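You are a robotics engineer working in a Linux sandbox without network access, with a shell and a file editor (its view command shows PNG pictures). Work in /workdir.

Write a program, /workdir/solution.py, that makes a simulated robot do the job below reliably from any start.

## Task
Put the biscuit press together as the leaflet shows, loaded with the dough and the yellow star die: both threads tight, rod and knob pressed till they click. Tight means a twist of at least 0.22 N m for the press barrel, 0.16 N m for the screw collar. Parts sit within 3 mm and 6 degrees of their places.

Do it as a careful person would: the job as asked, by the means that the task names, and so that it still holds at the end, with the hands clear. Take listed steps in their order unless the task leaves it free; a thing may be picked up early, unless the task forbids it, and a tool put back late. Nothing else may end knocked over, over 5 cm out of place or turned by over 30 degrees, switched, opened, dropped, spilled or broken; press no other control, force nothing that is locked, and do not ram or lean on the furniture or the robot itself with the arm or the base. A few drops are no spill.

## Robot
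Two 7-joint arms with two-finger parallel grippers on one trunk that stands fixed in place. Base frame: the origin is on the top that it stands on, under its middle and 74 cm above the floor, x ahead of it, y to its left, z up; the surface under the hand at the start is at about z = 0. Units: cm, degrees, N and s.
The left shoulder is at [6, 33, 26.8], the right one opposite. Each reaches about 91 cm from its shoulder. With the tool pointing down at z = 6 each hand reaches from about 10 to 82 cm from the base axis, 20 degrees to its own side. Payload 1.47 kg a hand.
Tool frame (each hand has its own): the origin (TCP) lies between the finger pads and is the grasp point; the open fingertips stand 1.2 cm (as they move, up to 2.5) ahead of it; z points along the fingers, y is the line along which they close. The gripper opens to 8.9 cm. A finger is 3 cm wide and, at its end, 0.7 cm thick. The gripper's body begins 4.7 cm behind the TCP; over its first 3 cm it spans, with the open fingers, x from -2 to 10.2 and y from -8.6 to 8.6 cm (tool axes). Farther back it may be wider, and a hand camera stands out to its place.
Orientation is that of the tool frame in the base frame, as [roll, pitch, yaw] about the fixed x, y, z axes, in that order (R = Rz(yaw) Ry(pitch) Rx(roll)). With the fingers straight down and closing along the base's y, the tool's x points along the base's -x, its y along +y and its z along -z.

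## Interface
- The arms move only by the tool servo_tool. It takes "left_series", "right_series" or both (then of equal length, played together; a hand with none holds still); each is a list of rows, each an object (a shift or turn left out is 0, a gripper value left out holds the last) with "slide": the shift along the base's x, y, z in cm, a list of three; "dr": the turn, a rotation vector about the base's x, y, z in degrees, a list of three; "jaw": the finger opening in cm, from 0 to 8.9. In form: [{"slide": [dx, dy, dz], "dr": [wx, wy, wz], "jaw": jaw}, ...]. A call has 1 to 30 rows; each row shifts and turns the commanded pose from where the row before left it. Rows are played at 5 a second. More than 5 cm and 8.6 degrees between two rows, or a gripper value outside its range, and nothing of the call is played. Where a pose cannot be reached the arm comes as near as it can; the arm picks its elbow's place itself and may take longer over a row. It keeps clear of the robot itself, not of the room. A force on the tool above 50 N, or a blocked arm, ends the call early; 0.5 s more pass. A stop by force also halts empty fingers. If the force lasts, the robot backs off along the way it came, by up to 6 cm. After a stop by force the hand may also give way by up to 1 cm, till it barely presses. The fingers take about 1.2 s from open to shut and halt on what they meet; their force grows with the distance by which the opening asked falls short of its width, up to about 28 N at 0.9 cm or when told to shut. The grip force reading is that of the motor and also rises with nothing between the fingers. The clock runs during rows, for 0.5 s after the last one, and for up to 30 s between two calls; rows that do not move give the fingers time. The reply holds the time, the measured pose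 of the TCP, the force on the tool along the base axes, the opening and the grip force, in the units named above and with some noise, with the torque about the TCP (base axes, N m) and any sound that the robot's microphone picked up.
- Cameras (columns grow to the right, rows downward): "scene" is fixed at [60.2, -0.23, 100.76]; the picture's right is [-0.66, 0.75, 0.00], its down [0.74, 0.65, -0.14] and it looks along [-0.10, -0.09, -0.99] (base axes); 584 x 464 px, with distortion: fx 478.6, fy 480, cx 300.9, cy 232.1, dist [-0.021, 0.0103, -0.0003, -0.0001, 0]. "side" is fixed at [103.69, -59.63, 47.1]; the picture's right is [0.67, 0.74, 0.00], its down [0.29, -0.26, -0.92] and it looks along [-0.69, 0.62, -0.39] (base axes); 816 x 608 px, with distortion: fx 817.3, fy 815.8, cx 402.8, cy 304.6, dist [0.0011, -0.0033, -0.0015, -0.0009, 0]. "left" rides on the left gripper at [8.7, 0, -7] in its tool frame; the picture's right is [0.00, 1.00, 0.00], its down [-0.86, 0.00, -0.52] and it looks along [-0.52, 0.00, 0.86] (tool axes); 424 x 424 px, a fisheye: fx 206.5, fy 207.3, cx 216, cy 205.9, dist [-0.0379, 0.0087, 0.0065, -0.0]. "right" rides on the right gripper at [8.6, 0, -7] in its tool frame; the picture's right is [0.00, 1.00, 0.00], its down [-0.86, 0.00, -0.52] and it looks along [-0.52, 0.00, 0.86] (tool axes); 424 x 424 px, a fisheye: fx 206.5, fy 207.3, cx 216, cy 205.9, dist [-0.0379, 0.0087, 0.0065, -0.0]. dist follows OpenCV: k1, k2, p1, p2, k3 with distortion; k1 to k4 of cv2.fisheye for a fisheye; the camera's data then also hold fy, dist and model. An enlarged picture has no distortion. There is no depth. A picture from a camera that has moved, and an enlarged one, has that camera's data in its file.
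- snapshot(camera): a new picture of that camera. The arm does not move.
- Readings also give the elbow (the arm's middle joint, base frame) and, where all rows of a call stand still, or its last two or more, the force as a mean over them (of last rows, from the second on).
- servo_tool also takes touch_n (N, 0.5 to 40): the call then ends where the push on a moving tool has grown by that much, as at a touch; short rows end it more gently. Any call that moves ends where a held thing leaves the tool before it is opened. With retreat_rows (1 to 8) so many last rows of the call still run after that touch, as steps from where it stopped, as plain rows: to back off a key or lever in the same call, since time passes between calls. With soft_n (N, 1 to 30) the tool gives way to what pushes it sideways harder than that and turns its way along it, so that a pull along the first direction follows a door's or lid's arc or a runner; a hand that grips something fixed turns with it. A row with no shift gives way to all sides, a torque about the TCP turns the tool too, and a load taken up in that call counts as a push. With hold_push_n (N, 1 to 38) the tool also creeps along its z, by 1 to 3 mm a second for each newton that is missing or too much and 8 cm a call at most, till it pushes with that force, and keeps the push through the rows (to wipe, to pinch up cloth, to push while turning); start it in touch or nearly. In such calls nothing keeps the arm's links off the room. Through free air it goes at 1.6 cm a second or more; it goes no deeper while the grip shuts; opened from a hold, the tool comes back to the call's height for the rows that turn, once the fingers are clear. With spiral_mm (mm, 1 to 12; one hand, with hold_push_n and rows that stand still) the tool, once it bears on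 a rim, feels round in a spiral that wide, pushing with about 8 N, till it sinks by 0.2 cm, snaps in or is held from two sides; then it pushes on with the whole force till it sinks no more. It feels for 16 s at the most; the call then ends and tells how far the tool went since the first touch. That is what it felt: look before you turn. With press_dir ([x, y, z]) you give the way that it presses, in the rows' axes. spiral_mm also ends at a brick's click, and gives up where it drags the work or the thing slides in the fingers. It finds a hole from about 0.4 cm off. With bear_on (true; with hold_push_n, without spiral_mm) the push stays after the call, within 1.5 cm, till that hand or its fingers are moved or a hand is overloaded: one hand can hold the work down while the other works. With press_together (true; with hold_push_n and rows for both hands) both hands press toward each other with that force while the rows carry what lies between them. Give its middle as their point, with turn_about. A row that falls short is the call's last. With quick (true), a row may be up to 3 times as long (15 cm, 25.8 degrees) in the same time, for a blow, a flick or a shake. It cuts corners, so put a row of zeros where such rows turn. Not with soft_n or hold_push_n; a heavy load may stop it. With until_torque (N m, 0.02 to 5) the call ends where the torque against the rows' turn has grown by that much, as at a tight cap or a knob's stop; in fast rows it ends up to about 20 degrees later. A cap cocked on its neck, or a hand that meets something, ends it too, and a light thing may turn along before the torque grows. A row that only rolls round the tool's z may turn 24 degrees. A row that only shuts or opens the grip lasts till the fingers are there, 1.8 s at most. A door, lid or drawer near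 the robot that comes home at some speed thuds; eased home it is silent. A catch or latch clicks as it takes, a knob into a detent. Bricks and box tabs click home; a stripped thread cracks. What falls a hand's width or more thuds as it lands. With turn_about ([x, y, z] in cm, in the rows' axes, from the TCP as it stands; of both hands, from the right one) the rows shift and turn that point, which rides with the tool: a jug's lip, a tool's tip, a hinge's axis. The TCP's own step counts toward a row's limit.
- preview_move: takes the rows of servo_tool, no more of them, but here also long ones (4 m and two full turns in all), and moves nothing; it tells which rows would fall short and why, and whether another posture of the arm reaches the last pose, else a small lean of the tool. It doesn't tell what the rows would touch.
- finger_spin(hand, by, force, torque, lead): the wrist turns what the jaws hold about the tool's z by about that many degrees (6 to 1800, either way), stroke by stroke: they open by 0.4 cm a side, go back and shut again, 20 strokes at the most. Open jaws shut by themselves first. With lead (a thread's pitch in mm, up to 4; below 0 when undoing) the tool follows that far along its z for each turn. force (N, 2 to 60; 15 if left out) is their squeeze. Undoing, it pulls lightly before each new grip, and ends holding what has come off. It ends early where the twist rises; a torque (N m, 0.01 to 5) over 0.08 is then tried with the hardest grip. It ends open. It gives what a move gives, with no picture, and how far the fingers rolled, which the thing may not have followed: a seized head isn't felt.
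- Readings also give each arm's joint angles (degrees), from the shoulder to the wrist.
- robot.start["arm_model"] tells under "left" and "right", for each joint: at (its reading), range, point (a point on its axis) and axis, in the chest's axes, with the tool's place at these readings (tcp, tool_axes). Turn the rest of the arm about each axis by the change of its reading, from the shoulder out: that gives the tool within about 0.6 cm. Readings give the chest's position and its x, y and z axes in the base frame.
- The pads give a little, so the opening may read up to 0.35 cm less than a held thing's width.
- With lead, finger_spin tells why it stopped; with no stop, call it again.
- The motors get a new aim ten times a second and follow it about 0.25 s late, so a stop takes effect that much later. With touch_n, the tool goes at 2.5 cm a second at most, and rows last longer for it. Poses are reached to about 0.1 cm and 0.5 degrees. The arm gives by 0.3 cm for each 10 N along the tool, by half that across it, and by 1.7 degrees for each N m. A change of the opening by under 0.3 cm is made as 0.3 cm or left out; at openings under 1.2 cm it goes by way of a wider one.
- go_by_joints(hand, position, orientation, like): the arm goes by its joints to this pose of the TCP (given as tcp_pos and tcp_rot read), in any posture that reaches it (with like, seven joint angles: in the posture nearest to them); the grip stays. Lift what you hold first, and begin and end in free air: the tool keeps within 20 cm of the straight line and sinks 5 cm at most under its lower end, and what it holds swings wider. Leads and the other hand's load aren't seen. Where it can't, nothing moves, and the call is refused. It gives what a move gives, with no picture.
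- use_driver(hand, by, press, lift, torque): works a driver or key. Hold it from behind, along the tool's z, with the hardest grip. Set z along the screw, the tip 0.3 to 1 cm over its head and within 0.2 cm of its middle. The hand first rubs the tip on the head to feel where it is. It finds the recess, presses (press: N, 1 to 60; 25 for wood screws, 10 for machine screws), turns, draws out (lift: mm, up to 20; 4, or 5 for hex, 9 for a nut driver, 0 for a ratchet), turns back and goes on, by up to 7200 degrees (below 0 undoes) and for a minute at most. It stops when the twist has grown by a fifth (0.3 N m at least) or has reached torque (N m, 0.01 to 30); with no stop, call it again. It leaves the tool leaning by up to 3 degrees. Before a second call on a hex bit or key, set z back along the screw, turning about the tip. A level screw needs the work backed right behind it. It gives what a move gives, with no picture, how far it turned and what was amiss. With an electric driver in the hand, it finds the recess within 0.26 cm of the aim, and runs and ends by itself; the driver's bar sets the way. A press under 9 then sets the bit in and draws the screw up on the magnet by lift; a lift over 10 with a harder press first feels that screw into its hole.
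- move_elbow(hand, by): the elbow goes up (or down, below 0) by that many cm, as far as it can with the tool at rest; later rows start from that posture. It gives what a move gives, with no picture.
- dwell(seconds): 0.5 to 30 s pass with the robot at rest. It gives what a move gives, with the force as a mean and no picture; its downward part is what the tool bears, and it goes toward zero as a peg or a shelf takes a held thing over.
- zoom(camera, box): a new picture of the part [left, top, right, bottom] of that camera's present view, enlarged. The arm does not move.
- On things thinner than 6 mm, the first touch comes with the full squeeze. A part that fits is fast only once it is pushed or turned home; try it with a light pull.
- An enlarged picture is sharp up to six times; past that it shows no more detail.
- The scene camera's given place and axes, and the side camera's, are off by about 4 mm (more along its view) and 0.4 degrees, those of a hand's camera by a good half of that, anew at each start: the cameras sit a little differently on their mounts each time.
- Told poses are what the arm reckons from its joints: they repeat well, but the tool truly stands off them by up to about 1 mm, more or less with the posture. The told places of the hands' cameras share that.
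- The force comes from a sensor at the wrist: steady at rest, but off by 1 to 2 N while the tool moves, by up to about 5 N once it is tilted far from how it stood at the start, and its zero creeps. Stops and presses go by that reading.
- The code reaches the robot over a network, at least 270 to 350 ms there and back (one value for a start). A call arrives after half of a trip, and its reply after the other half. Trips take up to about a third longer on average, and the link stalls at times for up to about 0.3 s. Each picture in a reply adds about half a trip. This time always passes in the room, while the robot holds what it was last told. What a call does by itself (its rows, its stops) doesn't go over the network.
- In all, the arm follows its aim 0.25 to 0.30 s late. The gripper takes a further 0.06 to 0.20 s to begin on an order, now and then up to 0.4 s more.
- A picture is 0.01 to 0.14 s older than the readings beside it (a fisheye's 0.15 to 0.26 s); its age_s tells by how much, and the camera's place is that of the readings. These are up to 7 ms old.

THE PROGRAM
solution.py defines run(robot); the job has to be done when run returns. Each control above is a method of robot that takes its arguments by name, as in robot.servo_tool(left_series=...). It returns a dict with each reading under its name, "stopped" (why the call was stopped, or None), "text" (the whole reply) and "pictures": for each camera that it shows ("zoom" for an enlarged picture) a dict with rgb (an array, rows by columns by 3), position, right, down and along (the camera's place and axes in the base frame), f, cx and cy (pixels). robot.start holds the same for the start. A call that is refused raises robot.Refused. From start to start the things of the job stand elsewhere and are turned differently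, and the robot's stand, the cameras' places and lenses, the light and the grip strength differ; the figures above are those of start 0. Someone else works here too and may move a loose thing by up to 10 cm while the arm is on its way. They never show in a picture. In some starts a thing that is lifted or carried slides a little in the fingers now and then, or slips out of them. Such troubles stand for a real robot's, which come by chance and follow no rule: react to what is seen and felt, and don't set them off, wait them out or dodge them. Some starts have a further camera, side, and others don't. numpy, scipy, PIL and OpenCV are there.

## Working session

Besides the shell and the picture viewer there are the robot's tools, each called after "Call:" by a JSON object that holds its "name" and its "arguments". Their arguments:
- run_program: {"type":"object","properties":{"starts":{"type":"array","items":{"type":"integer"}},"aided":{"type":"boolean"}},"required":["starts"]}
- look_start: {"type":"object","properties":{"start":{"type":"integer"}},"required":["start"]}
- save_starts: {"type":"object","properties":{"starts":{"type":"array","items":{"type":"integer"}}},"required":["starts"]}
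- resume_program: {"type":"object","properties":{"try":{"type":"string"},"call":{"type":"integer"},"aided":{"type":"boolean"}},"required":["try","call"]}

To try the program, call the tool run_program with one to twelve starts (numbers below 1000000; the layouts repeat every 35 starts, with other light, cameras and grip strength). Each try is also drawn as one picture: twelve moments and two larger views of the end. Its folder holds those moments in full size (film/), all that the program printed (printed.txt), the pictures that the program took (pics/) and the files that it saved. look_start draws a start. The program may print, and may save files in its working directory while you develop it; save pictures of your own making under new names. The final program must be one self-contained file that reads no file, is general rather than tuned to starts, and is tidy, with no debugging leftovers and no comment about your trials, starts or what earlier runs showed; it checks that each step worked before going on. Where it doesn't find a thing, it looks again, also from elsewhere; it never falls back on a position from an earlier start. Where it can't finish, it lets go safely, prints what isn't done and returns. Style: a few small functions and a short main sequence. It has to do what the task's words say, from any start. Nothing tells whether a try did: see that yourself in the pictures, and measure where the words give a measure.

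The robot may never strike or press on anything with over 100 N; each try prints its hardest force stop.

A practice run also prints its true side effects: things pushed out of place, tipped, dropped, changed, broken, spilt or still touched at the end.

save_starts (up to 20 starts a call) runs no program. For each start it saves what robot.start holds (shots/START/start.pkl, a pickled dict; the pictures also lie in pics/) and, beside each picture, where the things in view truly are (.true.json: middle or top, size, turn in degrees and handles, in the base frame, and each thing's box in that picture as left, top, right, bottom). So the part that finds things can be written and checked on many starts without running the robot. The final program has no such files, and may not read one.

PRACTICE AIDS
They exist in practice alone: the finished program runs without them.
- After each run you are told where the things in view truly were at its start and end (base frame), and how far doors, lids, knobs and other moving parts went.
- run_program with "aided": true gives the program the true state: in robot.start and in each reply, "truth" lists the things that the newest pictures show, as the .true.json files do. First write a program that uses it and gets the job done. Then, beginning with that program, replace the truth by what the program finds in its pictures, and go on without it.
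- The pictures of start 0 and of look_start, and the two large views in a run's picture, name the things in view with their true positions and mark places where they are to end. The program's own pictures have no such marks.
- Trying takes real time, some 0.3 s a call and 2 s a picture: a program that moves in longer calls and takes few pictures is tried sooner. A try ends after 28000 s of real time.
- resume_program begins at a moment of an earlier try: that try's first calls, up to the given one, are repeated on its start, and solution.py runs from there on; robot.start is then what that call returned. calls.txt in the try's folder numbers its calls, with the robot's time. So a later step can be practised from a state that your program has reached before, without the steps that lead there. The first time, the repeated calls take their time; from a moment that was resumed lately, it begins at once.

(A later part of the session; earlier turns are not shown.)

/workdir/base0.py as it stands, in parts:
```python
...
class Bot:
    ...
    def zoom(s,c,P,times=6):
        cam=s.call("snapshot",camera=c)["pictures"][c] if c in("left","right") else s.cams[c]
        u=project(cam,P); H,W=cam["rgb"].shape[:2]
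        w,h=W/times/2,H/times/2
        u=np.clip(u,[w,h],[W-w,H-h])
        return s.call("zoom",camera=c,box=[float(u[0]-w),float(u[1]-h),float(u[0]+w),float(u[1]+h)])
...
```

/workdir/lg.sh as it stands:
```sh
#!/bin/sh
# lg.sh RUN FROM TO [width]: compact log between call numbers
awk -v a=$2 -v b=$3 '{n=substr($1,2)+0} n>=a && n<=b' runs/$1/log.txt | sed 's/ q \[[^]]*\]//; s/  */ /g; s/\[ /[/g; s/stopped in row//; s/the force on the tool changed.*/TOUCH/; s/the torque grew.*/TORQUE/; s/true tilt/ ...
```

```bash
cd /workdir && sh lg.sh 040_start14 0 70 170
```

```text
[0] > do_step ['die']
[0] > survey ['press', 'die']
[1] t2 L joints [37.16 28.5 30.61] F [-0.1 0.2 -0.4] Mz 0.01 op 8.88 0.0 
[2] t5 L joints [35. 31. 31.98] F [0.1 0.2 -0.5] Mz 0.01 op 8.88 0.1 
[3] t8 R joints [39.95 -24.58 32.57] F [0.1 0.1 0.1] Mz 0.0 op 8.88 0.1 
[4] t10 R joints [34.99 -38.02 31.95] F [0. 0.1 0.1] Mz 0.0 op 8.88 0.0 
[7] rec press sc 0.91 foot [43.28 -1.09 -0.09] tilt 0.0 err [0.08 0.01 -0.09] tt 0 ['007_scene']
[8] rec die sc 0.91 foot [53.62 -22.86 1.8 ] tilt 0.0 err [0.02 0.04 -0.25] tt 0 ['008_scene']
[9] rec barrel sc 0.87 foot [35.35 -24.09 2.99] tilt 91.2 err [-0.09 -0.11 -0.62] tt 90 ['009_scene']
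[10] rec dough sc 0.87 foot [49.52 -14.25 0.39] tilt 0.0 err [-0.08 -0.05 -0.61] tt 0 ['010_scene']
[11] rec piston sc 0.92 foot [51.82 16.36 0.46] tilt 0.0 err [-0.08 0.06 -0.54] tt 0 ['011_scene']
[12] rec collar sc 0.92 foot [42.61 16.46 0.53] tilt 0.0 err [-0.09 0.06 -0.52] tt 0 ['012_scene']
[13] rec spring sc 0.14 foot [56.44 -17.09 0.99] tilt 0.0 err [19.24 -50.19 2.79] tt 90 ['013_scene']
[14] rec spring sc 0.13 foot [57.58 -17.26 0.37] tilt 0.0 err [20.38 -50.36 2.17] tt 90 ['014_scene']
[15] rec spring sc 0.31 foot [11.95 -33.11 0.25] tilt 61.1 err [-25.18 -63.76 0.61] tt 90 ['015_scene']
[16] rec knob sc 0.87 foot [48.48 27.5 0.49] tilt 0.0 err [-0.12 0.1 -0.51] tt 0 ['016_scene']
[17] rec blue die sc 0.83 foot [57.21 -16.63 1.81] tilt 0.0 ['017_scene']
[18] rec pink die sc 0.84 foot [57.99 -28.57 1.82] tilt 0.0 ['018_scene']
[19] fit press sc 0.94 foot [42.91 -1.09 -0. ] tilt 0.0 err [-0.29 0.01 -0. ] tt 0 ['019_left']
[20] fit press sc 0.91 foot [43.62 -0.92 0. ] tilt 0.0 err [0.42 0.18 0. ] tt 0 ['020_right']
[20] > pick_up ['die']
[21] t27 R jaw 7.6 [35.01 -38. 31.95] F [0.1 0.2 0.1] Mz 0.0 op 7.59 0.1 
[22] t29 R joints [45.88 -32.14 26.84] F [0.3 0.1 0. ] Mz 0.0 op 7.59 0.1 
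[23] t32 R joints [53.59 -22.73 17.89] F [-0.3 0.4 0.6] Mz 0.01 op 7.59 0.1 
[24] rec die sc 0.89 foot [53.57 -23.14 2.06] tilt 0.0 err [-0.03 -0.24 0.01] tt 0 ['024_right']
[25] t34 R joints [53.58 -23.12 8.91] F [0.2 0.2 0.4] Mz 0.0 op 7.59 0.0 
[26] rec die sc 0.91 foot [53.58 -23.11 1.99] tilt 6.1 err [-0.02 -0.25 -0.06] tt 0 ['024_right', '026_right']
[27] t37 R joints [53.55 -23.33 7.51] F [0.1 0.4 0.1] Mz 0.01 op 7.59 0.0 
[28] t40 R 10 rows [53.57 -22.92 3.6 ] F [0. 0.2 -0.2] Mz 0.01 op 7.59 0.0 
[29] t43 R jaw 0.0 [53.57 -22.9 3.62] F [0.3 0.4 0.2] Mz 0.01 op 4.91 27.6 
[31] t47 R 10 rows [53.52 -22.91 12.6 ] F [0. 0.2 0.1] Mz -0.01 op 4.91 27.8 
[31] > put_in ['right', 'die']
[31] > line_up ['right', 'die']
[32] t49 L jaw 8.9 [35. 31. 31.98] F [0.3 0.1 -0.6] Mz 0.01 op 8.88 0.0 
[33] t51 L joints [43.34 15.57 19.01] F [-1.7 2.1 0.5] Mz 0.17 op 8.88 0.0 
[34] t53 R joints [53.47 -22.9 16.14] F [0.3 0.3 -0.1] Mz 0.0 op 4.91 27.1 
[35] t55 R joints [43.27 -1. 16.07] F [-0.1 0. 0.1] Mz 0.0 op 4.83 25.8 
[36] t57 R joints [43.29 -0.96 7.81] F [-0.1 0.2 0.3] Mz 0.0 op 4.83 26.6 
[38] fit press sc 0.90 foot [43.07 -1.29 0.13] tilt 0.1 err [-0.12 -0.18 0.13] tt 0 ['037_right', '038_left']
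[38] fit die sc 0.80 foot [43.44 -0.94 5.78] tilt 5.6 err [-0.08 -0.06 -0.07] tt 6 ['037_right', '038_left']
[38] fit die sc 0.86 foot [43.32 -1.03 5.99] tilt 6.0 err [-0.21 -0.15 0.14] tt 6 ['037_right', '038_left']
[39] t59 R 1 rows [43.21 -1.11 7.34] F [-0.2 0. 0.3] Mz 0.0 op 4.83 26.0 
[41] fit press sc 0.86 foot [43.08 -1.3 0.12] tilt 0.1 err [-0.12 -0.2 0.12] tt 0 ['040_right', '041_left']
[41] fit die sc 0.85 foot [43.06 -1.28 5.52] tilt 0.2 err [-0.14 -0.18 0.07] tt 0 ['040_right', '041_left']
[41] fit die sc 0.85 foot [43.06 -1.28 5.52] tilt 0.2 err [-0.14 -0.18 0.07] tt 0 ['040_right', '041_left']
[41] > lower ['right', 'die']
[42] t62 R 3 rows [43.22 -1.11 5.9 ] F [-0.1 0. 0.2] Mz 0.0 op 4.83 26.0 
[43] t63 R 8 rows [43.27 -1.06 5.87] F [-0.3 -0.1 1.3] Mz 0.01 op 4.83 26.1 STOP  4  TOUCH
[44] t64 R 1 rows [43.2 -1.13 6.29] F [-0.3 -0.2 0.2] Mz 0.0 op 4.83 26.2 
[45] t65 R 1 rows [43.19 -1.07 6. ] F [-0.1 -0.3 0.4] Mz 0.0 op 4.83 26.1 
[46] t67 R 8 rows [43.23 -0.98 5.87] F [-0.5 -0.1 0.9] Mz 0.0 op 4.83 26.3 STOP  5  TOUCH
[47] t68 R 1 rows [43.18 -1.05 6.35] F [-0.3 0.1 -0.1] Mz 0.01 op 4.83 25.7 
[48] t69 R 1 rows [43.24 -1.22 5.94] F [0. 0.1 0.1] Mz 0.0 op 4.83 26.2 
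[49] t71 R 8 rows [43.31 -1.17 5.87] F [-0.5 0.2 1.1] Mz 0.01 op 4.83 26.3 STOP  5  TOUCH
[50] t72 R 1 rows [43.24 -1.24 6.32] F [-0.1 0. -0.2] Mz 0.0 op 4.83 26.3 
[51] t73 R 1 rows [43.35 -1.03 5.96] F [-0.1 -0.1 0. ] Mz 0.0 op 4.83 25.5 
[52] t75 R 8 rows [43.34 -1.02 5.88] F [-0.4 -0.1 0.4] Mz 0.0 op 4.83 25.7 STOP  4  TOUCH
[53] t76 R 1 rows [43.3 -1.05 6.38] F [0.3 0. 0.1] Mz 0.0 op 4.83 25.5 
[54] t77 R 2 rows [43.15 -1.12 5.94] F [0. -0.3 -0.2] Mz 0.0 op 4.83 25.6 
[55] t79 R 8 rows [43.1 -1.11 5.89] F [-0.5 -0.4 0.9] Mz -0.01 op 4.83 25.9 STOP  4  TOUCH
[56] t80 R 1 rows [43.13 -1.16 6.39] F [-0.2 0. -0.1] Mz 0.0 op 4.83 25.3 
[57] t81 R 2 rows [43.35 -1.18 5.95] F [0. 0. -0.1] Mz 0.0 op 4.83 25.8 
[58] t83 R 8 rows [43.31 -1.17 5.88] F [-0.4 0.3 1.4] Mz 0.01 op 4.83 25.7 STOP  5  TOUCH
[59] t84 R 1 rows [43.32 -1.22 6.3 ] F [-0.2 0.1 -0.3] Mz 0.0 op 4.83 25.9 
[60] t85 R 1 rows [43.12 -0.9 5.95] F [-0.2 0.1 0. ] Mz 0.0 op 4.83 25.6 
[61] t87 R 8 rows [43.2 -0.94 5.87] F [0.3 0.7 1.4] Mz 0.01 op 4.83 26.3 STOP  5  TOUCH
[62] t88 R 1 rows [43.19 -0.98 6.3 ] F [0.1 -0.2 -0.2] Mz -0.01 op 4.83 26.1 
[63] t89 R 1 rows [43.14 -1.23 5.95] F [0.1 -0.1 -0.1] Mz 0.0 op 4.83 26.6 
[64] t91 R 8 rows [43.24 -1.25 5.89] F [-0.3 -0.2 0.5] Mz -0.01 op 4.83 26.0 STOP  5  TOUCH
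[65] t92 R 1 rows [43.12 -1.3 6.29] F [0. 0.3 0. ] Mz 0.0 op 4.83 26.0 
[66] t93 R 2 rows [43.45 -1.08 6.01] F [-0.3 -0.1 0. ] Mz 0.01 op 4.83 25.9 
[67] t95 R 9 rows [43.47 -1.03 5.9 ] F [-0.1 0. 0.5] Mz 0.0 op 4.83 25.3 STOP  5  TOUCH
[68] t96 R 1 rows [43.47 -1.06 6.42] F [0. -0.2 0.1] Mz -0.01 op 4.83 26.0 
[69] t97 R 2 rows [43.02 -1.01 5.91] F [0.3 -0.3 0.1] Mz -0.01 op 4.83 26.3 
[70] t99 R 8 rows [43.02 -0.91 5.69] F [-0.1 0.2 0.6] Mz 0.0 op 4.83 25.9 STOP  5  TOUCH
```

```bash
cd /workdir && sh lg.sh 040_start13 0 90 170
```

```text
[0] > do_step ['die']
[0] > survey ['press', 'die']
[1] t2 L joints [35.78 28.89 34.69] F [-0.1 0.1 0.4] Mz 0.0 op 8.88 0.1 
[2] t5 L joints [34.99 31.05 32.02] F [0. 0.3 0.7] Mz -0.02 op 8.88 0.0 
[3] t8 R joints [48.6 -26.32 31.39] F [-0.4 0.3 -0.1] Mz 0.01 op 8.88 0.1 
[4] t10 R joints [34.92 -38. 31.97] F [-0.3 0.1 0.2] Mz 0.0 op 8.88 0.1 
[7] rec press sc 0.95 foot [47.9 1.74 -0.02] tilt 0.0 err [-0.2 0.64 -0.02] tt 0 ['007_scene']
[8] rec die sc 0.90 foot [49.52 -20.98 1.84] tilt 0.0 err [0.02 0.52 -0.21] tt 0 ['008_scene']
[9] rec barrel sc 0.86 foot [46.58 -33.33 3.09] tilt 90.6 err [0.15 0.34 -0.47] tt 90 ['009_scene']
[10] rec dough sc 0.86 foot [39.34 -21.55 0.47] tilt 0.0 err [0.14 0.35 -0.53] tt 0 ['010_scene']
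[11] rec piston sc 0.90 foot [56.42 18.38 0.51] tilt 0.0 err [-0.18 0.78 -0.49] tt 0 ['011_scene']
[12] rec collar sc 0.92 foot [46.92 15.2 0.55] tilt 0.0 err [-0.18 0.7 -0.5 ] tt 0 ['012_scene']
[13] rec spring sc 0.81 foot [32.44 29.64 -0.87] tilt 0.0 err [-0.36 0.74 -0.87] tt 0 ['013_scene']
[14] rec knob sc 0.82 foot [59.55 27.58 0.41] tilt 0.0 err [-0.45 0.58 0.41] tt 0 ['014_scene']
[15] rec blue die sc 0.81 foot [52.94 -14.61 1.79] tilt 0.0 ['015_scene']
[16] rec pink die sc 0.84 foot [54.15 -26.53 1.86] tilt 0.0 ['016_scene']
[17] fit press sc 0.91 foot [48.26 1.02 0. ] tilt 0.0 err [0.16 -0.08 0. ] tt 0 ['017_left']
[18] fit press sc 0.93 foot [48.2 1.16 0. ] tilt 0.0 err [0.1 0.06 0. ] tt 0 ['018_right']
[18] > pick_up ['die']
[19] t26 R jaw 7.6 [34.95 -37.98 31.97] F [-0.1 0.2 0.3] Mz 0.0 op 7.61 0.0 
[20] t28 R joints [44.13 -31.34 26.31] F [-0.1 0.1 0.4] Mz 0.0 op 7.61 0.1 
[21] t30 R joints [49.81 -21.55 17.92] F [-0.5 0.2 0. ] Mz 0.0 op 7.61 0.2 
[22] rec die sc 0.90 foot [49.23 -21.39 2.18] tilt 0.0 err [-0.27 0.11 0.13] tt 0 ['022_right']
[23] t33 R joints [49.19 -21.27 8.87] F [-0.5 0.2 0.1] Mz 0.0 op 7.61 0.1 
[24] rec die sc 0.92 foot [49.25 -21.44 2.36] tilt 0.1 err [-0.25 0.06 0.31] tt 0 ['022_right', '024_right']
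[25] t35 R joints [49.26 -21.25 7.92] F [0. 0.1 0.3] Mz 0.0 op 7.61 0.1 
[26] t38 R 10 rows [49.31 -21.23 4.04] F [-0.6 0.2 0.1] Mz 0.01 op 7.61 0.1 
[27] t40 R jaw 0.0 [49.26 -21.17 4.07] F [-0.4 0.6 0.5] Mz 0.01 op 4.92 27.5 
[29] t45 R 10 rows [49.25 -21.2 13.06] F [-0.5 0.3 0.1] Mz 0.0 op 4.92 27.1 
[29] > put_in ['right', 'die']
[29] > line_up ['right', 'die']
[30] t47 L jaw 8.9 [34.98 31.04 32.02] F [0. -0.2 0.6] Mz -0.01 op 8.88 0.1 
[31] t49 L joints [48.4 17.67 18.99] F [0.1 0.9 -0.2] Mz -0.01 op 8.88 0.0 
[32] t50 R joints [49.29 -21.2 15.83] F [-0.3 0.2 0.4] Mz 0.0 op 4.92 27.4 
[33] t52 R joints [50.17 -10.41 16.01] F [-0.3 0.3 -0.3] Mz 0.0 op 4.87 26.6 
[34] t54 R joints [48.16 1.11 15.79] F [-0.2 0.3 0.1] Mz 0.0 op 4.87 26.9 
[35] REFUSED go_by_joints the die slipped from the fingers {'position': array([48.2, 1.1, 7.5]), 'like': array([38.9, 24.9, 0. , 110.6, 0. , 44.5, 3.9])}
[35] SETBACK in line_up the die slipped from the fingers
[35] > recover []
[37] t59 L jaw 8.9 [48.39 17.66 18.98] F [0.3 0.9 0.2] Mz -0.04 op 8.88 0.0 
[38] t61 R jaw 2.0 [48.23 1.05 9.07] F [-0.4 0.2 0.4] Mz 0.01 op 1.99 0.1 
[38] > do_step ['die']
[38] > survey ['press', 'die']
[39] t64 L joints [34.96 38.03 31.97] F [0. 0.1 0.5] Mz 0.0 op 8.88 0.0 
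[40] t65 R joints [48.22 1.06 15.96] F [-0.1 0.3 -0.2] Mz 0.0 op 1.99 0.1 
[41] t68 R joints [35.08 -37.96 31.96] F [0.1 0.4 -0.2] Mz 0.0 op 1.99 0.0 
[43] rec press sc 0.92 foot [48.19 1.06 -0.03] tilt 0.0 err [0.19 -0.04 -0.03] tt 0 ['043_scene']
[43] > check ['die']
[44] t72 R jaw 8.9 [35.01 -38.02 32.01] F [-0.1 0.6 0.1] Mz 0.0 op 8.88 0.0 
[45] t75 R joints [48.2 -15.5 19.05] F [-0.3 0.7 0.1] Mz -0.01 op 8.88 0.1 
[46] fit press sc 0.78 foot [47.75 1.21 0.15] tilt 0.2 err [-0.25 0.11 0.15] tt 0 ['046_right']
[46] fit die sc 0.79 foot [47.77 1.17 2.76] tilt 0.5 err [-0.03 0.27 0.51] tt 148 ['046_right']
[46] seen_in_place -> sc 0.79 foot [0.02 -0.04 2.6 ] tilt 0.5 0.2s
[46] > poke ['left', 'die']
[47] t78 L jaw 0.0 [35. 37.99 31.95] F [-0.1 0. 0.6] Mz 0.0 op 0.0 22.6 
[48] t81 L joints [48.28 1.11 15.88] F [-0.4 -0.1 0.5] Mz -0.01 op 0.0 23.3 
[49] t83 L joints [48.18 1.05 9.52] F [-0.3 0.2 0.5] Mz 0.0 op 0.0 22.9 
[50] t89 L 30 rows [48.26 1.06 6.07] F [-0.2 0.2 0.9] Mz -0.01 op 0.0 22.6 STOP  26  TOUCH
[50] > press_down ['left', 'die']
[51] t92 L 4 rows [48.09 1.07 9.28] F [-0.2 -0.1 0.3] Mz -0.01 op 0.0 22.6 
[52] t94 R joints [35.01 -38. 31.98] F [-0.4 0.2 0.1] Mz 0.01 op 8.88 0.0 
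[53] t97 L jaw 8.9 [48.09 1.08 9.28] F [0. -0.1 0.4] Mz 0.0 op 8.88 0.1 
[54] t98 L joints [48.11 1.07 15.42] F [0. 0. 0.8] Mz -0.01 op 8.88 0.1 
[55] t101 L joints [48.33 17.71 19.02] F [0. 0.4 0.2] Mz -0.01 op 8.88 0.0 
[56] fit press sc 0.75 foot [47.84 0.86 0.12] tilt 0.3 err [-0.17 -0.23 0.12] tt 0 ['056_left']
[56] fit die sc 0.47 foot [47.89 0.92 2.5 ] tilt 3.7 err [0.09 -0.01 0.25] tt 149 ['056_left']
[56] seen_in_place -> sc 0.47 foot [0.06 0.05 2.39] tilt 3.8 0.2s
[56] > poke ['right', 'die']
[57] t104 R jaw 0.0 [35.01 -38.01 31.99] F [-0.2 0. -0.3] Mz 0.0 op 0.0 17.4 
[58] t107 R joints [48.24 1. 15.92] F [-0.1 0.3 -0.1] Mz 0.01 op 0.0 17.9 
[59] t108 R joints [48.24 0.98 9.39] F [-0.5 0.2 0. ] Mz 0.0 op 0.0 18.0 
[60] t114 R 30 rows [48.19 0.99 6.07] F [-0.3 0.2 1. ] Mz 0.0 op 0.0 17.5 STOP  26  TOUCH
[60] > press_down ['right', 'die']
[61] t117 R 4 rows [48.15 1.11 9.35] F [-0.3 0.3 0.1] Mz 0.0 op 0.0 17.9 
[62] t119 L joints [34.97 37.99 31.97] F [0. -0.2 0.4] Mz -0.01 op 8.88 0.0 
[63] t122 R jaw 8.9 [48.19 1.12 9.33] F [-0.1 0.2 0. ] Mz 0.0 op 8.88 0.0 
[64] t123 R joints [48.19 1.08 15.4 ] F [0. 0.5 0.3] Mz 0.0 op 8.88 0.1 
[65] t125 R joints [48.21 -15.64 19.1 ] F [0.1 0.5 0.5] Mz 0.04 op 8.88 0.0 
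[66] fit press sc 0.78 foot [47.66 1.14 0.12] tilt 0.2 err [-0.23 0.14 0.12] tt 0 ['066_right']
[66] fit die sc 0.80 foot [47.69 1.1 2.73] tilt 0.4 err [-0.11 0.2 0.48] tt 149 ['066_right']
[66] seen_in_place -> sc 0.80 foot [0.01 -0.04 2.61] tilt 0.4 0.2s
[66] > poke ['left', 'die']
[67] t129 L jaw 0.0 [34.98 37.99 31.97] F [-0.2 -0.3 0.4] Mz 0.0 op 0.0 22.3 
[68] t132 L joints [48.18 1.16 15.92] F [-0.1 0.1 0.3] Mz -0.01 op 0.0 22.9 
[69] t133 L joints [48.14 1.16 9.44] F [-0.3 -0.1 -0.2] Mz -0.01 op 0.0 22.5 
[70] t139 L 30 rows [48.28 1.16 5.95] F [-0.5 0.3 0.8] Mz -0.02 op 0.0 23.6 STOP  26  TOUCH
[70] > press_down ['left', 'die']
[71] t141 L 4 rows [48.16 0.96 9.33] F [-0.5 -0.2 0.7] Mz -0.01 op 0.0 22.4 
[71] SETBACK in check the die is not seen in its place
[71] > recover []
[73] t145 L jaw 2.0 [48.17 0.96 9.35] F [-0.4 -0.2 0.6] Mz 0.0 op 1.99 0.0 
[74] t147 R jaw 8.9 [48.19 -15.59 19.12] F [-0.1 0.7 0.6] Mz 0.02 op 8.88 0.0 
[74] > do_step ['die']
[74] > survey ['press', 'die']
[75] t148 L joints [48.22 0.94 15.98] F [-0.4 0. 0.7] Mz -0.01 op 1.99 0.0 
[76] t150 L joints [35.02 38.06 32. ] F [0. 0.1 0.9] Mz -0.01 op 1.99 0.1 
[77] t153 R joints [35.03 -38.05 32.02] F [-0.3 0.5 0.7] Mz 0.01 op 8.88 0.1 
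[79] rec press sc 0.91 foot [48.11 0.92 -0.02] tilt 0.0 err [0.21 -0.08 -0.02] tt 0 ['079_scene']
[79] > check ['die']
[80] t156 L jaw 8.9 [35.06 38.05 31.96] F [-0.1 -0.1 0.7] Mz -0.01 op 8.88 0.2 
[81] t159 L joints [48.25 17.48 18.95] F [-0.3 0.6 -0.3] Mz 0.03 op 8.88 0.1 
[82] fit press sc 0.73 foot [47.83 0.79 0.16] tilt 0.4 err [-0.08 -0.2 0.16] tt 0 ['082_left']
[82] fit die sc 0.44 foot [47.74 0.83 2.44] tilt 4.4 err [0.07 0.02 0.19] tt 149 ['082_left']
[82] seen_in_place -> sc 0.44 foot [-0.07 0.03 2.28] tilt 4.7 0.2s
[82] > poke ['right', 'die']
[83] t162 R jaw 0.0 [35.05 -38.03 32. ] F [-0.3 0.5 0.4] Mz 0.01 op 0.0 22.2 
[84] t165 R joints [48.19 0.89 15.9 ] F [0. 0.3 0.1] Mz 0.0 op 0.0 22.1 
[85] t167 R joints [48.09 0.82 9.35] F [-0.4 0.6 0.3] Mz 0.01 op 0.0 22.3 
[86] t173 R 30 rows [48.11 0.91 6.04] F [-0.2 0.1 0.8] Mz 0.01 op 0.0 22.9 STOP  26  TOUCH
[86] > press_down ['right', 'die']
[87] t175 R 4 rows [48.09 0.87 9.4 ] F [-0.3 0.1 0.2] Mz 0.01 op 0.0 23.0 
[88] t178 L joints [34.99 37.99 31.99] F [0. -0.2 0.4] Mz -0.02 op 8.88 0.1 
[89] t180 R jaw 8.9 [48.07 0.87 9.42] F [-0.4 -0.2 0.2] Mz 0.01 op 8.88 0.0 
[90] t182 R joints [47.99 0.89 15.39] F [-0.8 0.4 0.8] Mz 0.01 op 8.88 0.1 
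```

```bash
cd /workdir && for r in 040_start118 040_start119; do sh lg.sh $r 18 60 150 | grep -v joints | head -40; done
```

```text
[18] fit press sc 0.90 foot [47.78 0.51 -0. ] tilt 0.0 err [-0.32 -0.59 -0. ] tt 0 ['018_right']
[18] > pick_up ['die']
[19] t27 R jaw 7.6 [35.04 -37.97 32.01] F [0.1 0.4 0. ] Mz -0.01 op 7.59 0.1 
[22] rec die sc 0.89 foot [49.36 -21.32 1.61] tilt 0.0 err [-0.04 0.28 -0.44] tt 0 ['022_right']
[24] rec die sc 0.92 foot [49.36 -21.25 1.42] tilt 6.3 err [-0.04 0.31 -0.64] tt 0 ['022_right', '024_right']
[26] t41 R 10 rows [49.36 -21.44 3.59] F [-0.1 0. 0.2] Mz 0.0 op 7.59 0.1 
[27] t43 R jaw 0.0 [49.36 -21.45 3.6 ] F [0.1 0. 0.5] Mz 0.0 op 4.84 27.9 
[29] t48 R 10 rows [49.38 -21.4 12.58] F [0. 0.3 -0.1] Mz 0.0 op 4.84 28.3 
[29] > put_in ['right', 'die']
[29] > line_up ['right', 'die']
[30] t50 L jaw 8.9 [34.98 30.96 32. ] F [-0.1 0. 0.2] Mz 0.0 op 8.88 0.1 
[36] fit press sc 0.89 foot [48.26 1.09 -0.32] tilt 0.3 err [0.15 -0.02 -0.32] tt 0 ['035_right', '036_left']
[36] fit die sc 0.86 foot [48.41 0.76 5.87] tilt 6.0 err [0.09 -0.17 -0.28] tt 6 ['035_right', '036_left']
[36] fit die sc 0.83 foot [48.39 0.77 5.96] tilt 3.8 err [0.07 -0.15 -0.19] tt 6 ['035_right', '036_left']
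[37] t61 R 1 rows [48. 1.14 7.01] F [0.2 0. -0.2] Mz 0.0 op 4.84 27.7 
[39] fit press sc 0.88 foot [48.27 1.09 -0.3 ] tilt 0.4 err [0.16 -0.01 -0.3 ] tt 0 ['038_right', '039_left']
[39] fit die sc 0.85 foot [48.25 1.08 5.14] tilt 1.4 err [0.14 -0.12 -0.31] tt 1 ['038_right', '039_left']
[39] fit die sc 0.85 foot [48.25 1.08 5.14] tilt 1.4 err [0.14 -0.12 -0.31] tt 1 ['038_right', '039_left']
[39] > lower ['right', 'die']
[40] t64 R 3 rows [48.08 1.26 5.9 ] F [0.3 0.1 -0.1] Mz -0.01 op 4.84 27.4 STOP  3  TOUCH
[40] SETBACK in lower  3  TOUCH
[40] > recover []
[42] t68 L jaw 8.9 [48.16 17.33 18.94] F [0.3 0.9 0.5] Mz -0.03 op 8.88 0.0 
[43] t72 R 11 rows [48.65 1.89 15.74] F [0.4 0.2 -0.4] Mz -0.01 op 4.84 27.9 
[43] > do_step ['die']
[43] > survey ['press', 'die']
[47] rec press sc 0.94 foot [48.06 0.91 -0.23] tilt 0.0 err [-0.04 -0.39 -0.23] tt 0 ['047_scene']
[47] > put_in ['right', 'die']
[47] > line_up ['right', 'die']
[48] t81 L jaw 8.9 [35.04 38. 31.99] F [0. -0.2 0.1] Mz -0.01 op 8.88 0.1 
[53] fit press sc 0.86 foot [48.29 1.21 -0.29] tilt 0.3 err [0.18 -0.09 -0.29] tt 0 ['052_right', '053_left']
[53] fit die sc 0.73 foot [48.11 0.94 5.13] tilt 1.0 err [0.21 -0.07 0.08] tt 1 ['052_right', '053_left']
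[53] fit die sc 0.87 foot [48.07 0.9 4.73] tilt 1.0 err [0.17 -0.1 -0.32] tt 1 ['052_right', '053_left']
[54] t91 R 1 rows [48.07 1.23 7.4 ] F [0.5 0.4 -0.2] Mz -0.01 op 4.84 28.0 
[56] fit press sc 0.88 foot [48.3 1.25 -0.26] tilt 0.3 err [0.19 -0.05 -0.26] tt 0 ['055_right', '056_left']
[56] fit die sc 0.86 foot [48.27 1.23 5.17] tilt 1.0 err [0.17 -0.06 -0.28] tt 1 ['055_right', '056_left']
[56] fit die sc 0.86 foot [48.27 1.22 5.16] tilt 0.8 err [0.17 -0.07 -0.29] tt 1 ['055_right', '056_left']
[56] > lower ['right', 'die']
[57] t94 R 3 rows [48.08 1.26 5.91] F [0.2 0.2 -0.1] Mz 0.0 op 4.84 27.7 
[58] t96 R 7 rows [48.12 1.31 5.9 ] F [0.1 0. 0.7] Mz 0.0 op 4.84 28.3 STOP  4  TOUCH
[18] rec blue die sc 0.82 foot [56.75 -17.06 1.9 ] tilt 0.0 ['018_scene']
[19] rec pink die sc 0.85 foot [57.6 -29.06 1.89] tilt 0.0 ['019_scene']
[20] fit press sc 0.95 foot [42.8 -0.81 -0. ] tilt 0.0 err [-0.4 0.29 -0. ] tt 0 ['020_left']
[21] fit press sc 0.90 foot [43.25 -1.41 -0. ] tilt 0.0 err [0.05 -0.31 -0. ] tt 0 ['021_right']
[21] > pick_up ['die']
[22] t29 R jaw 7.6 [34.97 -38.02 32.02] F [0.3 -0.2 0.2] Mz 0.0 op 7.59 0.2 
[25] rec die sc 0.88 foot [53.6 -22.82 1.55] tilt 0.0 err [-0. 0.08 -0.5 ] tt 0 ['025_right']
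[27] rec die sc 0.90 foot [53.61 -22.77 1.44] tilt 5.3 err [0. 0.1 -0.61] tt 0 ['025_right', '027_right']
[29] t41 R 10 rows [53.63 -22.55 3.38] F [0.2 -0.1 0.2] Mz 0.0 op 7.59 0.1 
[30] t44 R jaw 0.0 [53.63 -22.5 3.42] F [0.1 0. 0.2] Mz 0.0 op 4.91 27.9 
[32] t49 R 10 rows [53.57 -22.52 12.36] F [0.2 -0.1 0. ] Mz 0.0 op 4.91 27.4 
[32] > put_in ['right', 'die']
[32] > line_up ['right', 'die']
[33] t50 L jaw 8.9 [35.04 30.99 31.99] F [0. -0.2 -0.2] Mz 0.0 op 8.89 0.0 
[39] fit press sc 0.86 foot [43.14 -1.2 0.46] tilt 0.0 err [-0.06 -0.1 0.46] tt 0 ['038_right', '039_left']
[39] fit die sc 0.64 foot [43.12 -0.99 5.77] tilt 0.7 err [-0.18 -0.19 -0.68] tt 0 ['038_right', '039_left']
[39] fit die sc 0.85 foot [43.18 -1.04 6.74] tilt 1.0 err [-0.12 -0.24 0.29] tt 0 ['038_right', '039_left']
[40] t60 R 1 rows [43. -1.32 6.98] F [0.1 -0.3 -0.1] Mz 0.01 op 4.84 26.2 
[42] fit press sc 0.85 foot [43.14 -1.22 0.45] tilt 0.0 err [-0.06 -0.12 0.45] tt 0 ['041_right', '042_left']
[42] fit die sc 0.86 foot [43.22 -1.21 5.92] tilt 0.5 err [-0.08 -0.11 0.37] tt 0 ['041_right', '042_left']
[42] fit die sc 0.86 foot [43.22 -1.21 5.92] tilt 0.5 err [-0.08 -0.11 0.37] tt 0 ['041_right', '042_left']
[42] > lower ['right', 'die']
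[43] t63 R 3 rows [42.95 -1.23 5.7 ] F [0. -0.3 3.8] Mz 0.03 op 4.84 26.1 
[44] t65 R 10 rows [42.93 -1.25 5.71] F [0.4 -0.1 0.5] Mz -0.01 op 4.84 26.4 STOP  3  TOUCH
[45] t66 R 1 rows [42.87 -1.27 6.22] F [0.3 0.1 -0.1] Mz 0.0 op 4.84 26.6 
[46] t67 R 2 rows [42.89 -1.26 5.69] F [0.5 -0.1 0.3] Mz 0.01 op 4.84 26.3 STOP  2  TOUCH
[46] SETBACK in lower  2  TOUCH
[46] > recover []
[48] t71 L jaw 8.9 [43.12 15.51 18.99] F [-0.4 -0.3 0.7] Mz 0.06 op 8.89 0.0 
[49] t76 R 11 rows [42.89 -1.32 15.74] F [0.4 -0.1 -0.4] Mz 0.0 op 4.84 26.5 
[49] > do_step ['die']
[49] > survey ['press', 'die']
[53] rec press sc 0.95 foot [43.07 -1.06 0.01] tilt 0.0 err [-0.23 0.04 0.01] tt 0 ['053_scene']
[54] rec spring sc 0.22 foot [11.68 32.25 0.47] tilt 0.0 err [-25.52 -0.85 2.27] tt 90 ['054_scene']
[55] rec spring sc 0.20 foot [11.87 32.55 0.5 ] tilt 0.0 err [-25.33 -0.55 2.3 ] tt 90 ['055_scene']
[56] rec spring sc 0.28 foot [9.24 27.63 0.5 ] tilt 0.0 err [-27.96 -5.47 2.3 ] tt 90 ['056_scene']
[56] > put_in ['right', 'die']
[56] > line_up ['right', 'die']
[57] t86 L jaw 8.9 [35.06 37.98 31.95] F [-0.2 0. 0. ] Mz 0.0 op 8.89 0.0 
DESIGN2: no hand-eye calibration; differential fit own cam (lateral only) + other hand resting as observer. files p1_geo.py p2_see.py p3_arm.py p4_job.py concatenated by mk.sh
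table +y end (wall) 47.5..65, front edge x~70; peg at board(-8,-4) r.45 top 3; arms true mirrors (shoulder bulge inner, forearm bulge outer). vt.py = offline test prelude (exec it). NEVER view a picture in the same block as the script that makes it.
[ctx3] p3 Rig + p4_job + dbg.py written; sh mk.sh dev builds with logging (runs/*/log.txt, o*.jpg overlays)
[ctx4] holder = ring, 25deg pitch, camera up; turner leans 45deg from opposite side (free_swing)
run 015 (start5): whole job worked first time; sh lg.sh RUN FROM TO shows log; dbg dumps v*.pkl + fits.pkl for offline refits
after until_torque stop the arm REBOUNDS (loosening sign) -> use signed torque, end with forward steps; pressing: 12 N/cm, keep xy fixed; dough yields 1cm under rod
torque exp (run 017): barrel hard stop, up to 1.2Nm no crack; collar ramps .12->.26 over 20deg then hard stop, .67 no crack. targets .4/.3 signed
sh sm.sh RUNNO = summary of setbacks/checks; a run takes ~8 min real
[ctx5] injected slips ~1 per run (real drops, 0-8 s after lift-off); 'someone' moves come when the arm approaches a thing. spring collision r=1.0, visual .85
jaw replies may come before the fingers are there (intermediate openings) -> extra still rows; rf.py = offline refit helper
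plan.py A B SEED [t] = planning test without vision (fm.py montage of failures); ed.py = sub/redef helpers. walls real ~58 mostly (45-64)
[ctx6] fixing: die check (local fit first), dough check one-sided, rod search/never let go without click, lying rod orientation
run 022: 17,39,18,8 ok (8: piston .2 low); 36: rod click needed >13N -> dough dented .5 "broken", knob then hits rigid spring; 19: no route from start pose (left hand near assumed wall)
exp 023 (resume 022_start36 call 352; sh mkexp.sh 'stmts' writes an experiment solution.py): dough = soft contacts, elastic 1cm at 7N; ONE quick row of -1.8 clicked at once and everything locks at nominal, no dent
exp 025/026: one-row push 1.7 clicks (start36), on the rim <=2.2 no dent, 2.6 dents .15; rod slides in grip from 2.2 -> rod is jabbed (1.9, 2.2)
[ctx6] done: rod jab, own-view rod line-up, lying rod model, poke height test, route from start pose, looser line-up; next: aided 19,36,7,10,11,13-16, tidy, unaided 20-34
exp 028: fast repeated closings dent dough progressively (3.1 asked -> broken); testing slow .3 steps
- applied dough tweaks (dwell after closing; ignore 'left' text for dough). next: aided 11,13-16, tidy, unaided 20-34
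- run 030 (aided 11,13,14,15,16): 13 FAILED (die slipped, lay against board edge/near pink die; no room for a grip); others ok
- die: free tilt with 2 views, settle trusts measure if >.045*dist above; easiest allows cramped grips as last resort
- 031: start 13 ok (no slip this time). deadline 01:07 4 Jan
- mkres.sh START 'stmts' builds a dev solution.py for resume_program (resume at a call with both hands parked)
- tidied; sol_v1.py = first final candidate
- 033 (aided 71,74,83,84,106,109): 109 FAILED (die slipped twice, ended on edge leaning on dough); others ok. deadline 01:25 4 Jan
- exp2.py: die carry test (resume 033_start109 call 26; prefix TIP=..). solution.py is an EXPERIMENT until sh mk.sh
- die: injected slides .15-.4 cm dropped the shallow grip -> now tip -.2 (rise .33 on flat), dropped from the rim (ok up to .3 off; .55 off tumbles); RESTS die incl. edge
- 039 ok; next: die-only build test on slip layouts (1,4,13,14), then unaided
- 040 die-only: 13,14 FAILED die tilted in ring (poke doesn't fix); 118,119 early touch in lower. solution.py = die-only dev build
```

```bash
cd /workdir && grep -h "rec die" runs/03[0-9]*/log.txt runs/040*/log.txt | grep "', '" | sed 's/  */ /g' | awk '{print}' | cut -c1-130 | head -70
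```

```text
[23] rec die sc 0.90 foot [ 49.29 -34.62 1.87] tilt 0.0 err [ 0.09 -0.22 -0.18] true tilt 0 ['021_right', '023_right']
[23] rec die sc 0.91 foot [ 49.75 -21.63 2.3 ] tilt 0.0 err [ 0.25 -0.13 0.25] true tilt 0 ['021_right', '023_right']
[25] rec die sc 0.90 foot [ 53.67 -22.74 1.96] tilt 0.0 err [ 0.07 0.16 -0.09] true tilt 0 ['023_right', '025_right']
[49] rec die sc 0.89 foot [ 50.51 -23.32 1.47] tilt 13.7 err [ 0.13 0.05 -0.09] true tilt 13 ['047_right', '049_right']
[23] rec die sc 0.90 foot [ 53.03 -23.22 1.99] tilt 0.0 err [ 0.13 -0.02 -0.06] true tilt 0 ['021_right', '023_right']
[23] rec die sc 0.90 foot [ 50.61 -20.25 2.24] tilt 0.0 err [0.11 0.25 0.19] true tilt 0 ['021_right', '023_right']
[23] rec die sc 0.91 foot [ 49.76 -21.63 2.29] tilt 0.3 err [ 0.25 -0.13 0.24] true tilt 0 ['021_right', '023_right']
[21] rec die sc 0.88 foot [ 54.87 -10.55 1.45] tilt 13.6 err [0.26 0.23 0.69] true tilt 161 ['019_right', '021_right']
[40] rec die sc 0.90 foot [ 55.21 -10.16 1.14] tilt 14.7 err [ 0.31 -0.07 0.48] true tilt 165 ['038_right', '040_right']
[26] rec die sc 0.90 foot [ 53.43 -21.96 1.91] tilt 0.2 err [-0.07 -0.36 -0.14] true tilt 0 ['024_right', '026_right']
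[25] rec die sc 0.91 foot [ 49.82 -25.85 2.31] tilt 0.2 err [ 0.12 -0.15 0.26] true tilt 0 ['023_right', '025_right']
[50] rec die sc 0.91 foot [ 53.28 -10.34 0.41] tilt 3.2 err [ 0.2 -0.04 0.36] true tilt 180 ['048_right', '050_right']
[72] rec die sc 0.90 foot [51.88 -8.93 0.54] tilt 2.4 err [ 0.08 -0.14 0.49] true tilt 180 ['070_right', '072_right']
[137] rec die sc 0.51 foot [41.26 -4.63 2.86] tilt 37.6 err [ 0.15 -1.04 0.64] true tilt 90 ['135_right', '137_right']
[180] rec die sc 0.58 foot [41.57 -3.83 3.01] tilt 32.8 err [0.38 0.03 0.81] true tilt 90 ['177_right', '180_right']
[25] rec die sc 0.91 foot [ 53.56 -21.83 1.68] tilt 0.2 err [ 0.06 -0.23 -0.37] true tilt 0 ['023_right', '025_right']
[25] rec die sc 0.90 foot [ 49.8 -25.93 1.89] tilt 0.5 err [ 0.1 -0.23 -0.16] true tilt 0 ['023_right', '025_right']
[26] rec die sc 0.88 foot [ 49.26 -21.99 1.76] tilt 0.9 err [-0.14 -0.39 -0.29] true tilt 0 ['024_right', '026_right']
[25] rec die sc 0.91 foot [ 53.75 -23.12 2.03] tilt 0.6 err [ 0.15 -0.21 -0.02] true tilt 0 ['023_right', '025_right']
[22] rec die sc 0.89 foot [ 35.37 -38.33 0.24] tilt 0.2 ['020_right', '022_right']
[47] rec die sc 0.90 foot [ 44.21 -31.5 1.25] tilt 0.4 err [ 0.01 -0.2 0.2 ] true tilt 180 ['045_right', '047_right']
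[26] rec die sc 0.91 foot [ 53.43 -21.53 2.25] tilt 0.3 err [-0.07 0.07 0.2 ] true tilt 0 ['024_right', '026_right']
[26] rec die sc 0.91 foot [ 49.72 -25.73 2.31] tilt 0.6 err [ 0.01 -0.03 0.26] true tilt 0 ['024_right', '026_right']
[24] rec die sc 0.92 foot [ 49.36 -21.25 1.42] tilt 6.3 err [-0.04 0.31 -0.64] true tilt 0 ['022_right', '024_right']
[27] rec die sc 0.90 foot [ 53.61 -22.77 1.44] tilt 5.3 err [ 0. 0.1 -0.61] true tilt 0 ['025_right', '027_right']
[24] rec die sc 0.92 foot [ 49.25 -21.44 2.36] tilt 0.1 err [-0.25 0.06 0.31] true tilt 0 ['022_right', '024_right']
[26] rec die sc 0.91 foot [ 53.58 -23.11 1.99] tilt 6.1 err [-0.02 -0.25 -0.06] true tilt 0 ['024_right', '026_right']
[26] rec die sc 0.90 foot [ 53.62 -21.57 1.84] tilt 0.2 err [ 0.12 0.03 -0.21] true tilt 0 ['024_right', '026_right']
[26] rec die sc 0.91 foot [ 49.57 -25.59 1.74] tilt 5.9 err [-0.13 0.07 -0.32] true tilt 0 ['024_right', '026_right']
[25] rec die sc 0.90 foot [ 53.39 -21.16 1.67] tilt 0.2 err [-0.41 -0.06 -0.38] true tilt 0 ['023_right', '025_right']
[25] rec die sc 0.90 foot [ 50.3 -18.46 2.58] tilt 0.3 err [-0. 0.54 0.53] true tilt 0 ['023_right', '025_right']
```

```bash
cd /workdir && sed -n 36,48p runs/040_start13/calls.txt | cut -c1-150; tail -4 runs/037_start109/calls.txt | cut -c1-150; cat runs/037_start109/printed.txt; ls runs/040_start13/o046* runs/040_start13/o056*; sh lg.sh 040_start14 70 130 150 | grep "fit\|seen\|HEARD\|SETB" | head
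```

```text
36 57.6 s dwell
37 59.2 s servo_tool
38 61.3 s servo_tool
39 63.8 s go_by_joints
40 65.1 s go_by_joints
41 68.0 s go_by_joints
42 68.3 s zoom
43 68.9 s zoom
44 72.5 s servo_tool
45 75.1 s go_by_joints
46 75.4 s zoom
47 78.5 s servo_tool
48 81.3 s go_by_joints
42 58.0 s zoom
43 60.4 s servo_tool
44 61.8 s servo_tool
45 62.1 s zoom
before [44.88, -2.08, 5.86] [44.8, -2.0, 4.2] [45.3, -1.6, 1.7]
after [45.6, -1.5, 2.7] 127 [45.2, -1.6, 1.7]
runs/040_start13/o046_right.jpg
runs/040_start13/o056_left.jpg
[71] fit press sc 0.93 foot [43.64 -1.33 0.09] tilt 0.2 err [-0.16 -0.22 0.09] tt 0 ['071_left']
[79] fit press sc 0.75 foot [43.73 -1.49 0.08] tilt 0.3 err [-0.07 -0.28 0.08] tt 0 ['079_left']
[79] fit die sc 0.72 foot [43.71 -1.44 2.66] tilt 0.7 err [-0.38 -0.14 0.51] tt 147 ['079_left']
[79] seen_in_place -> sc 0.72 foot [-0.02 0.04 2.58] tilt 0.6 0.1s
[89] fit press sc 0.78 foot [43.83 -1.46 -0.08] tilt 0.1 err [-0.08 -0.26 -0.08] tt 0 ['089_right']
[89] fit die sc 0.69 foot [43.78 -1.49 2.49] tilt 0.5 err [-0.43 -0.29 0.34] tt 148 ['089_right']
[89] seen_in_place -> sc 0.69 foot [-0.05 -0.03 2.57] tilt 0.4 0.2s
[99] fit press sc 0.76 foot [43.85 -1.53 0.05] tilt 0.2 err [-0.05 -0.33 0.05] tt 0 ['099_left']
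[99] fit die sc 0.72 foot [43.83 -1.49 2.62] tilt 0.7 err [-0.37 -0.19 0.47] tt 148 ['099_left']
[99] seen_in_place -> sc 0.72 foot [-0.02 0.03 2.58] tilt 0.6 0.2s
```

View /workdir/runs/040_start13/o056_left.jpg

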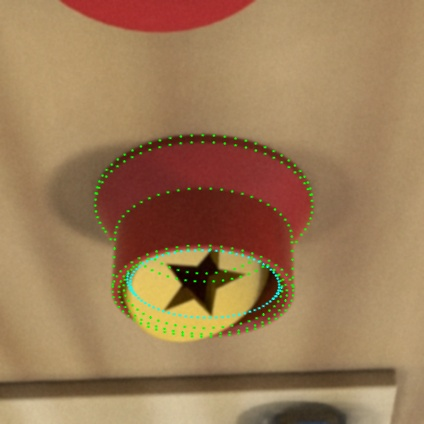

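```bash
cd /workdir && cat > exp4.py <<'E'
import numpy as np
def run(robot):
    def T():
        t = {t['name']: t for t in robot.zoom(camera='right', box=[60, 100, 370, 410]).get('truth', [])}
        return t['star die'], t['press foot ring']
    def go(d, n, **k):
        return robot.servo_tool(right_series=[{'slide': list(np.array(d, float) / n)}] * n, **k)
    robot.servo_tool(right_series=[{'jaw': 0}, {}, {}, {}])
    t = {t['name']: t for t in robot.snapshot(camera='scene').get('truth', [])}
    d, g = t['star die'], t['press foot ring']; print(d, g)
    c = np.array(g['centre']); hi = np.array(d['centre'])[:2] - c[:2]; hi /= np.linalg.norm(hi) + 1e-9
    for off, force in TRIALS:
        p = np.r_[c[:2] + off * hi, 9.0]
        r = robot.go_by_joints(hand='right', position=list(p + [0, 0, 5]), orientation=[180, 0, 0])
        r = go(p - r['right_tcp_pos'], 4)
        r = go([0, 0, -4.6], 30, touch_n=force)
        print(off, force, r['right_tcp_pos'], r['right_ft_force'], r['stopped'] and r['stopped'][:90])
        r = go([0, 0, 4], 4)
        d, g = T(); print('   ', d['centre'], d.get('tilt'), g['centre'], g.get('tilt'))
        if d['centre'][2] < 2: break
        c = np.array(g['centre'])
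E
(echo "TRIALS=[(1.4,5),(1.4,12),(1.4,25),(0,25)]"; cat exp4.py) > solution.py
```

```text
(no output)
```

Call:
{"name": "resume_program", "arguments": {"try": "040_start13", "call": 41, "aided": true}}

```text
start 13: the program ran to its end; ended at 116 s after 22 calls; force stops 0; side effects: none; picture: runs/041_start13/film.png
truly, at the start (base frame, cm): press foot ring middle [48.1, 1.1, 1.7], turned 76.0 degrees; star die middle [49.5, -21.5, 2.4], turned 96.0 degrees; chilled dough log middle [39.2, -21.9, 4.1], turned 146.0 degrees; piston middle [56.6, 17.6, 2.8], turned 36.0 degrees; long spring middle [32.8, 28.9, 2.8], turned 128.0 degrees; press barrel middle [41.7, -31.4, 3.5], turned 62.0 degrees; plunger rod middle [38.5, 25.8, 6.3], turned 93.0 degrees; screw collar middle [47.1, 14.5, 2.3], turned -132.0 degrees; palm knob middle [60.0, 27.0, 1.6], turned 51.0 degrees; flower die middle [52.9, -15.2, 2.4], turned 96.0 degrees; heart die middle [54.0, -27.1, 2.4], turned 96.0 degrees; die board middle [45.0, -22.0, 1.0], turned 96.0 degrees; plunger board middle [46.7, 21.2, 1.7], turned 93.0 degrees; biscuit press leaflet middle [20.1, -1.0, 13.3], turned 89.0 degrees
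truly, at the end (base frame, cm): press foot ring middle [48.3, 1.3, 1.7], turned 76.0 degrees; star die middle [48.2, 1.2, 2.6], turned 7.0 degrees; chilled dough log middle [39.2, -21.9, 4.1], turned 146.0 degrees; piston middle [56.6, 17.6, 2.8], turned 36.0 degrees; long spring middle [32.8, 28.9, 2.8], turned 128.0 degrees; press barrel middle [41.9, -31.0, 3.5], turned 61.0 degrees; plunger rod middle [38.5, 25.8, 6.3], turned 93.0 degrees; screw collar middle [47.1, 14.5, 2.3], turned -132.0 degrees; palm knob middle [60.0, 27.0, 1.6], turned 51.0 degrees; flower die middle [52.9, -15.2, 2.4], turned 96.0 degrees; plunger board middle [46.7, 21.2, 1.7], turned 93.0 degrees; die board middle [45.0, -22.0, 1.0], turned 96.0 degrees; biscuit press leaflet middle [20.1, -1.0, 13.3], turned 89.0 degrees; heart die middle [54.0, -27.1, 2.4], turned 96.0 degrees
{'name': 'star die', 'centre': [47.8, 0.9, 2.6], 'size': [5.0, 5.0, 0.7], 'yaw': 4.0, 'tilt': 148, 'foot_top_z': [0.5, 4.7]} {'name': 'press foot ring', 'centre': [48.0, 1.1, 1.7], 'size': [7.2, 7.2, 3.4], 'yaw': 76.0, 'tilt': 0, 'foot_top_z': [0.0, 3.4]}
1.4 5 [47.08, 0.12, 6.53] [-0.1, 0.4, 0.6] stopped in row 20 (right hand): the force on the tool changed by as much as was asked; the
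    [47.9, 1.0, 2.6] 150 [48.0, 1.2, 1.7] 0
1.4 12 [47.14, 0.3, 6.35] [0.1, 0.1, 1.4] stopped in row 24 (right hand): the force on the tool changed by as much as was asked; the
    [48.1, 1.1, 2.6] 154 [48.2, 1.3, 1.7] 0
1.4 25 [47.58, 0.58, 6.32] [-0.7, 0.2, 2.1] stopped in row 30 (right hand): the force on the tool changed by as much as was asked; the
    [48.4, 1.4, 2.6] 155 [48.5, 1.6, 1.7] 0
0 25 [48.77, 1.9, 5.65] [-2.2, -0.3, 18.1] None
    [48.2, 1.2, 2.6] 154 [48.3, 1.3, 1.7] 0
```

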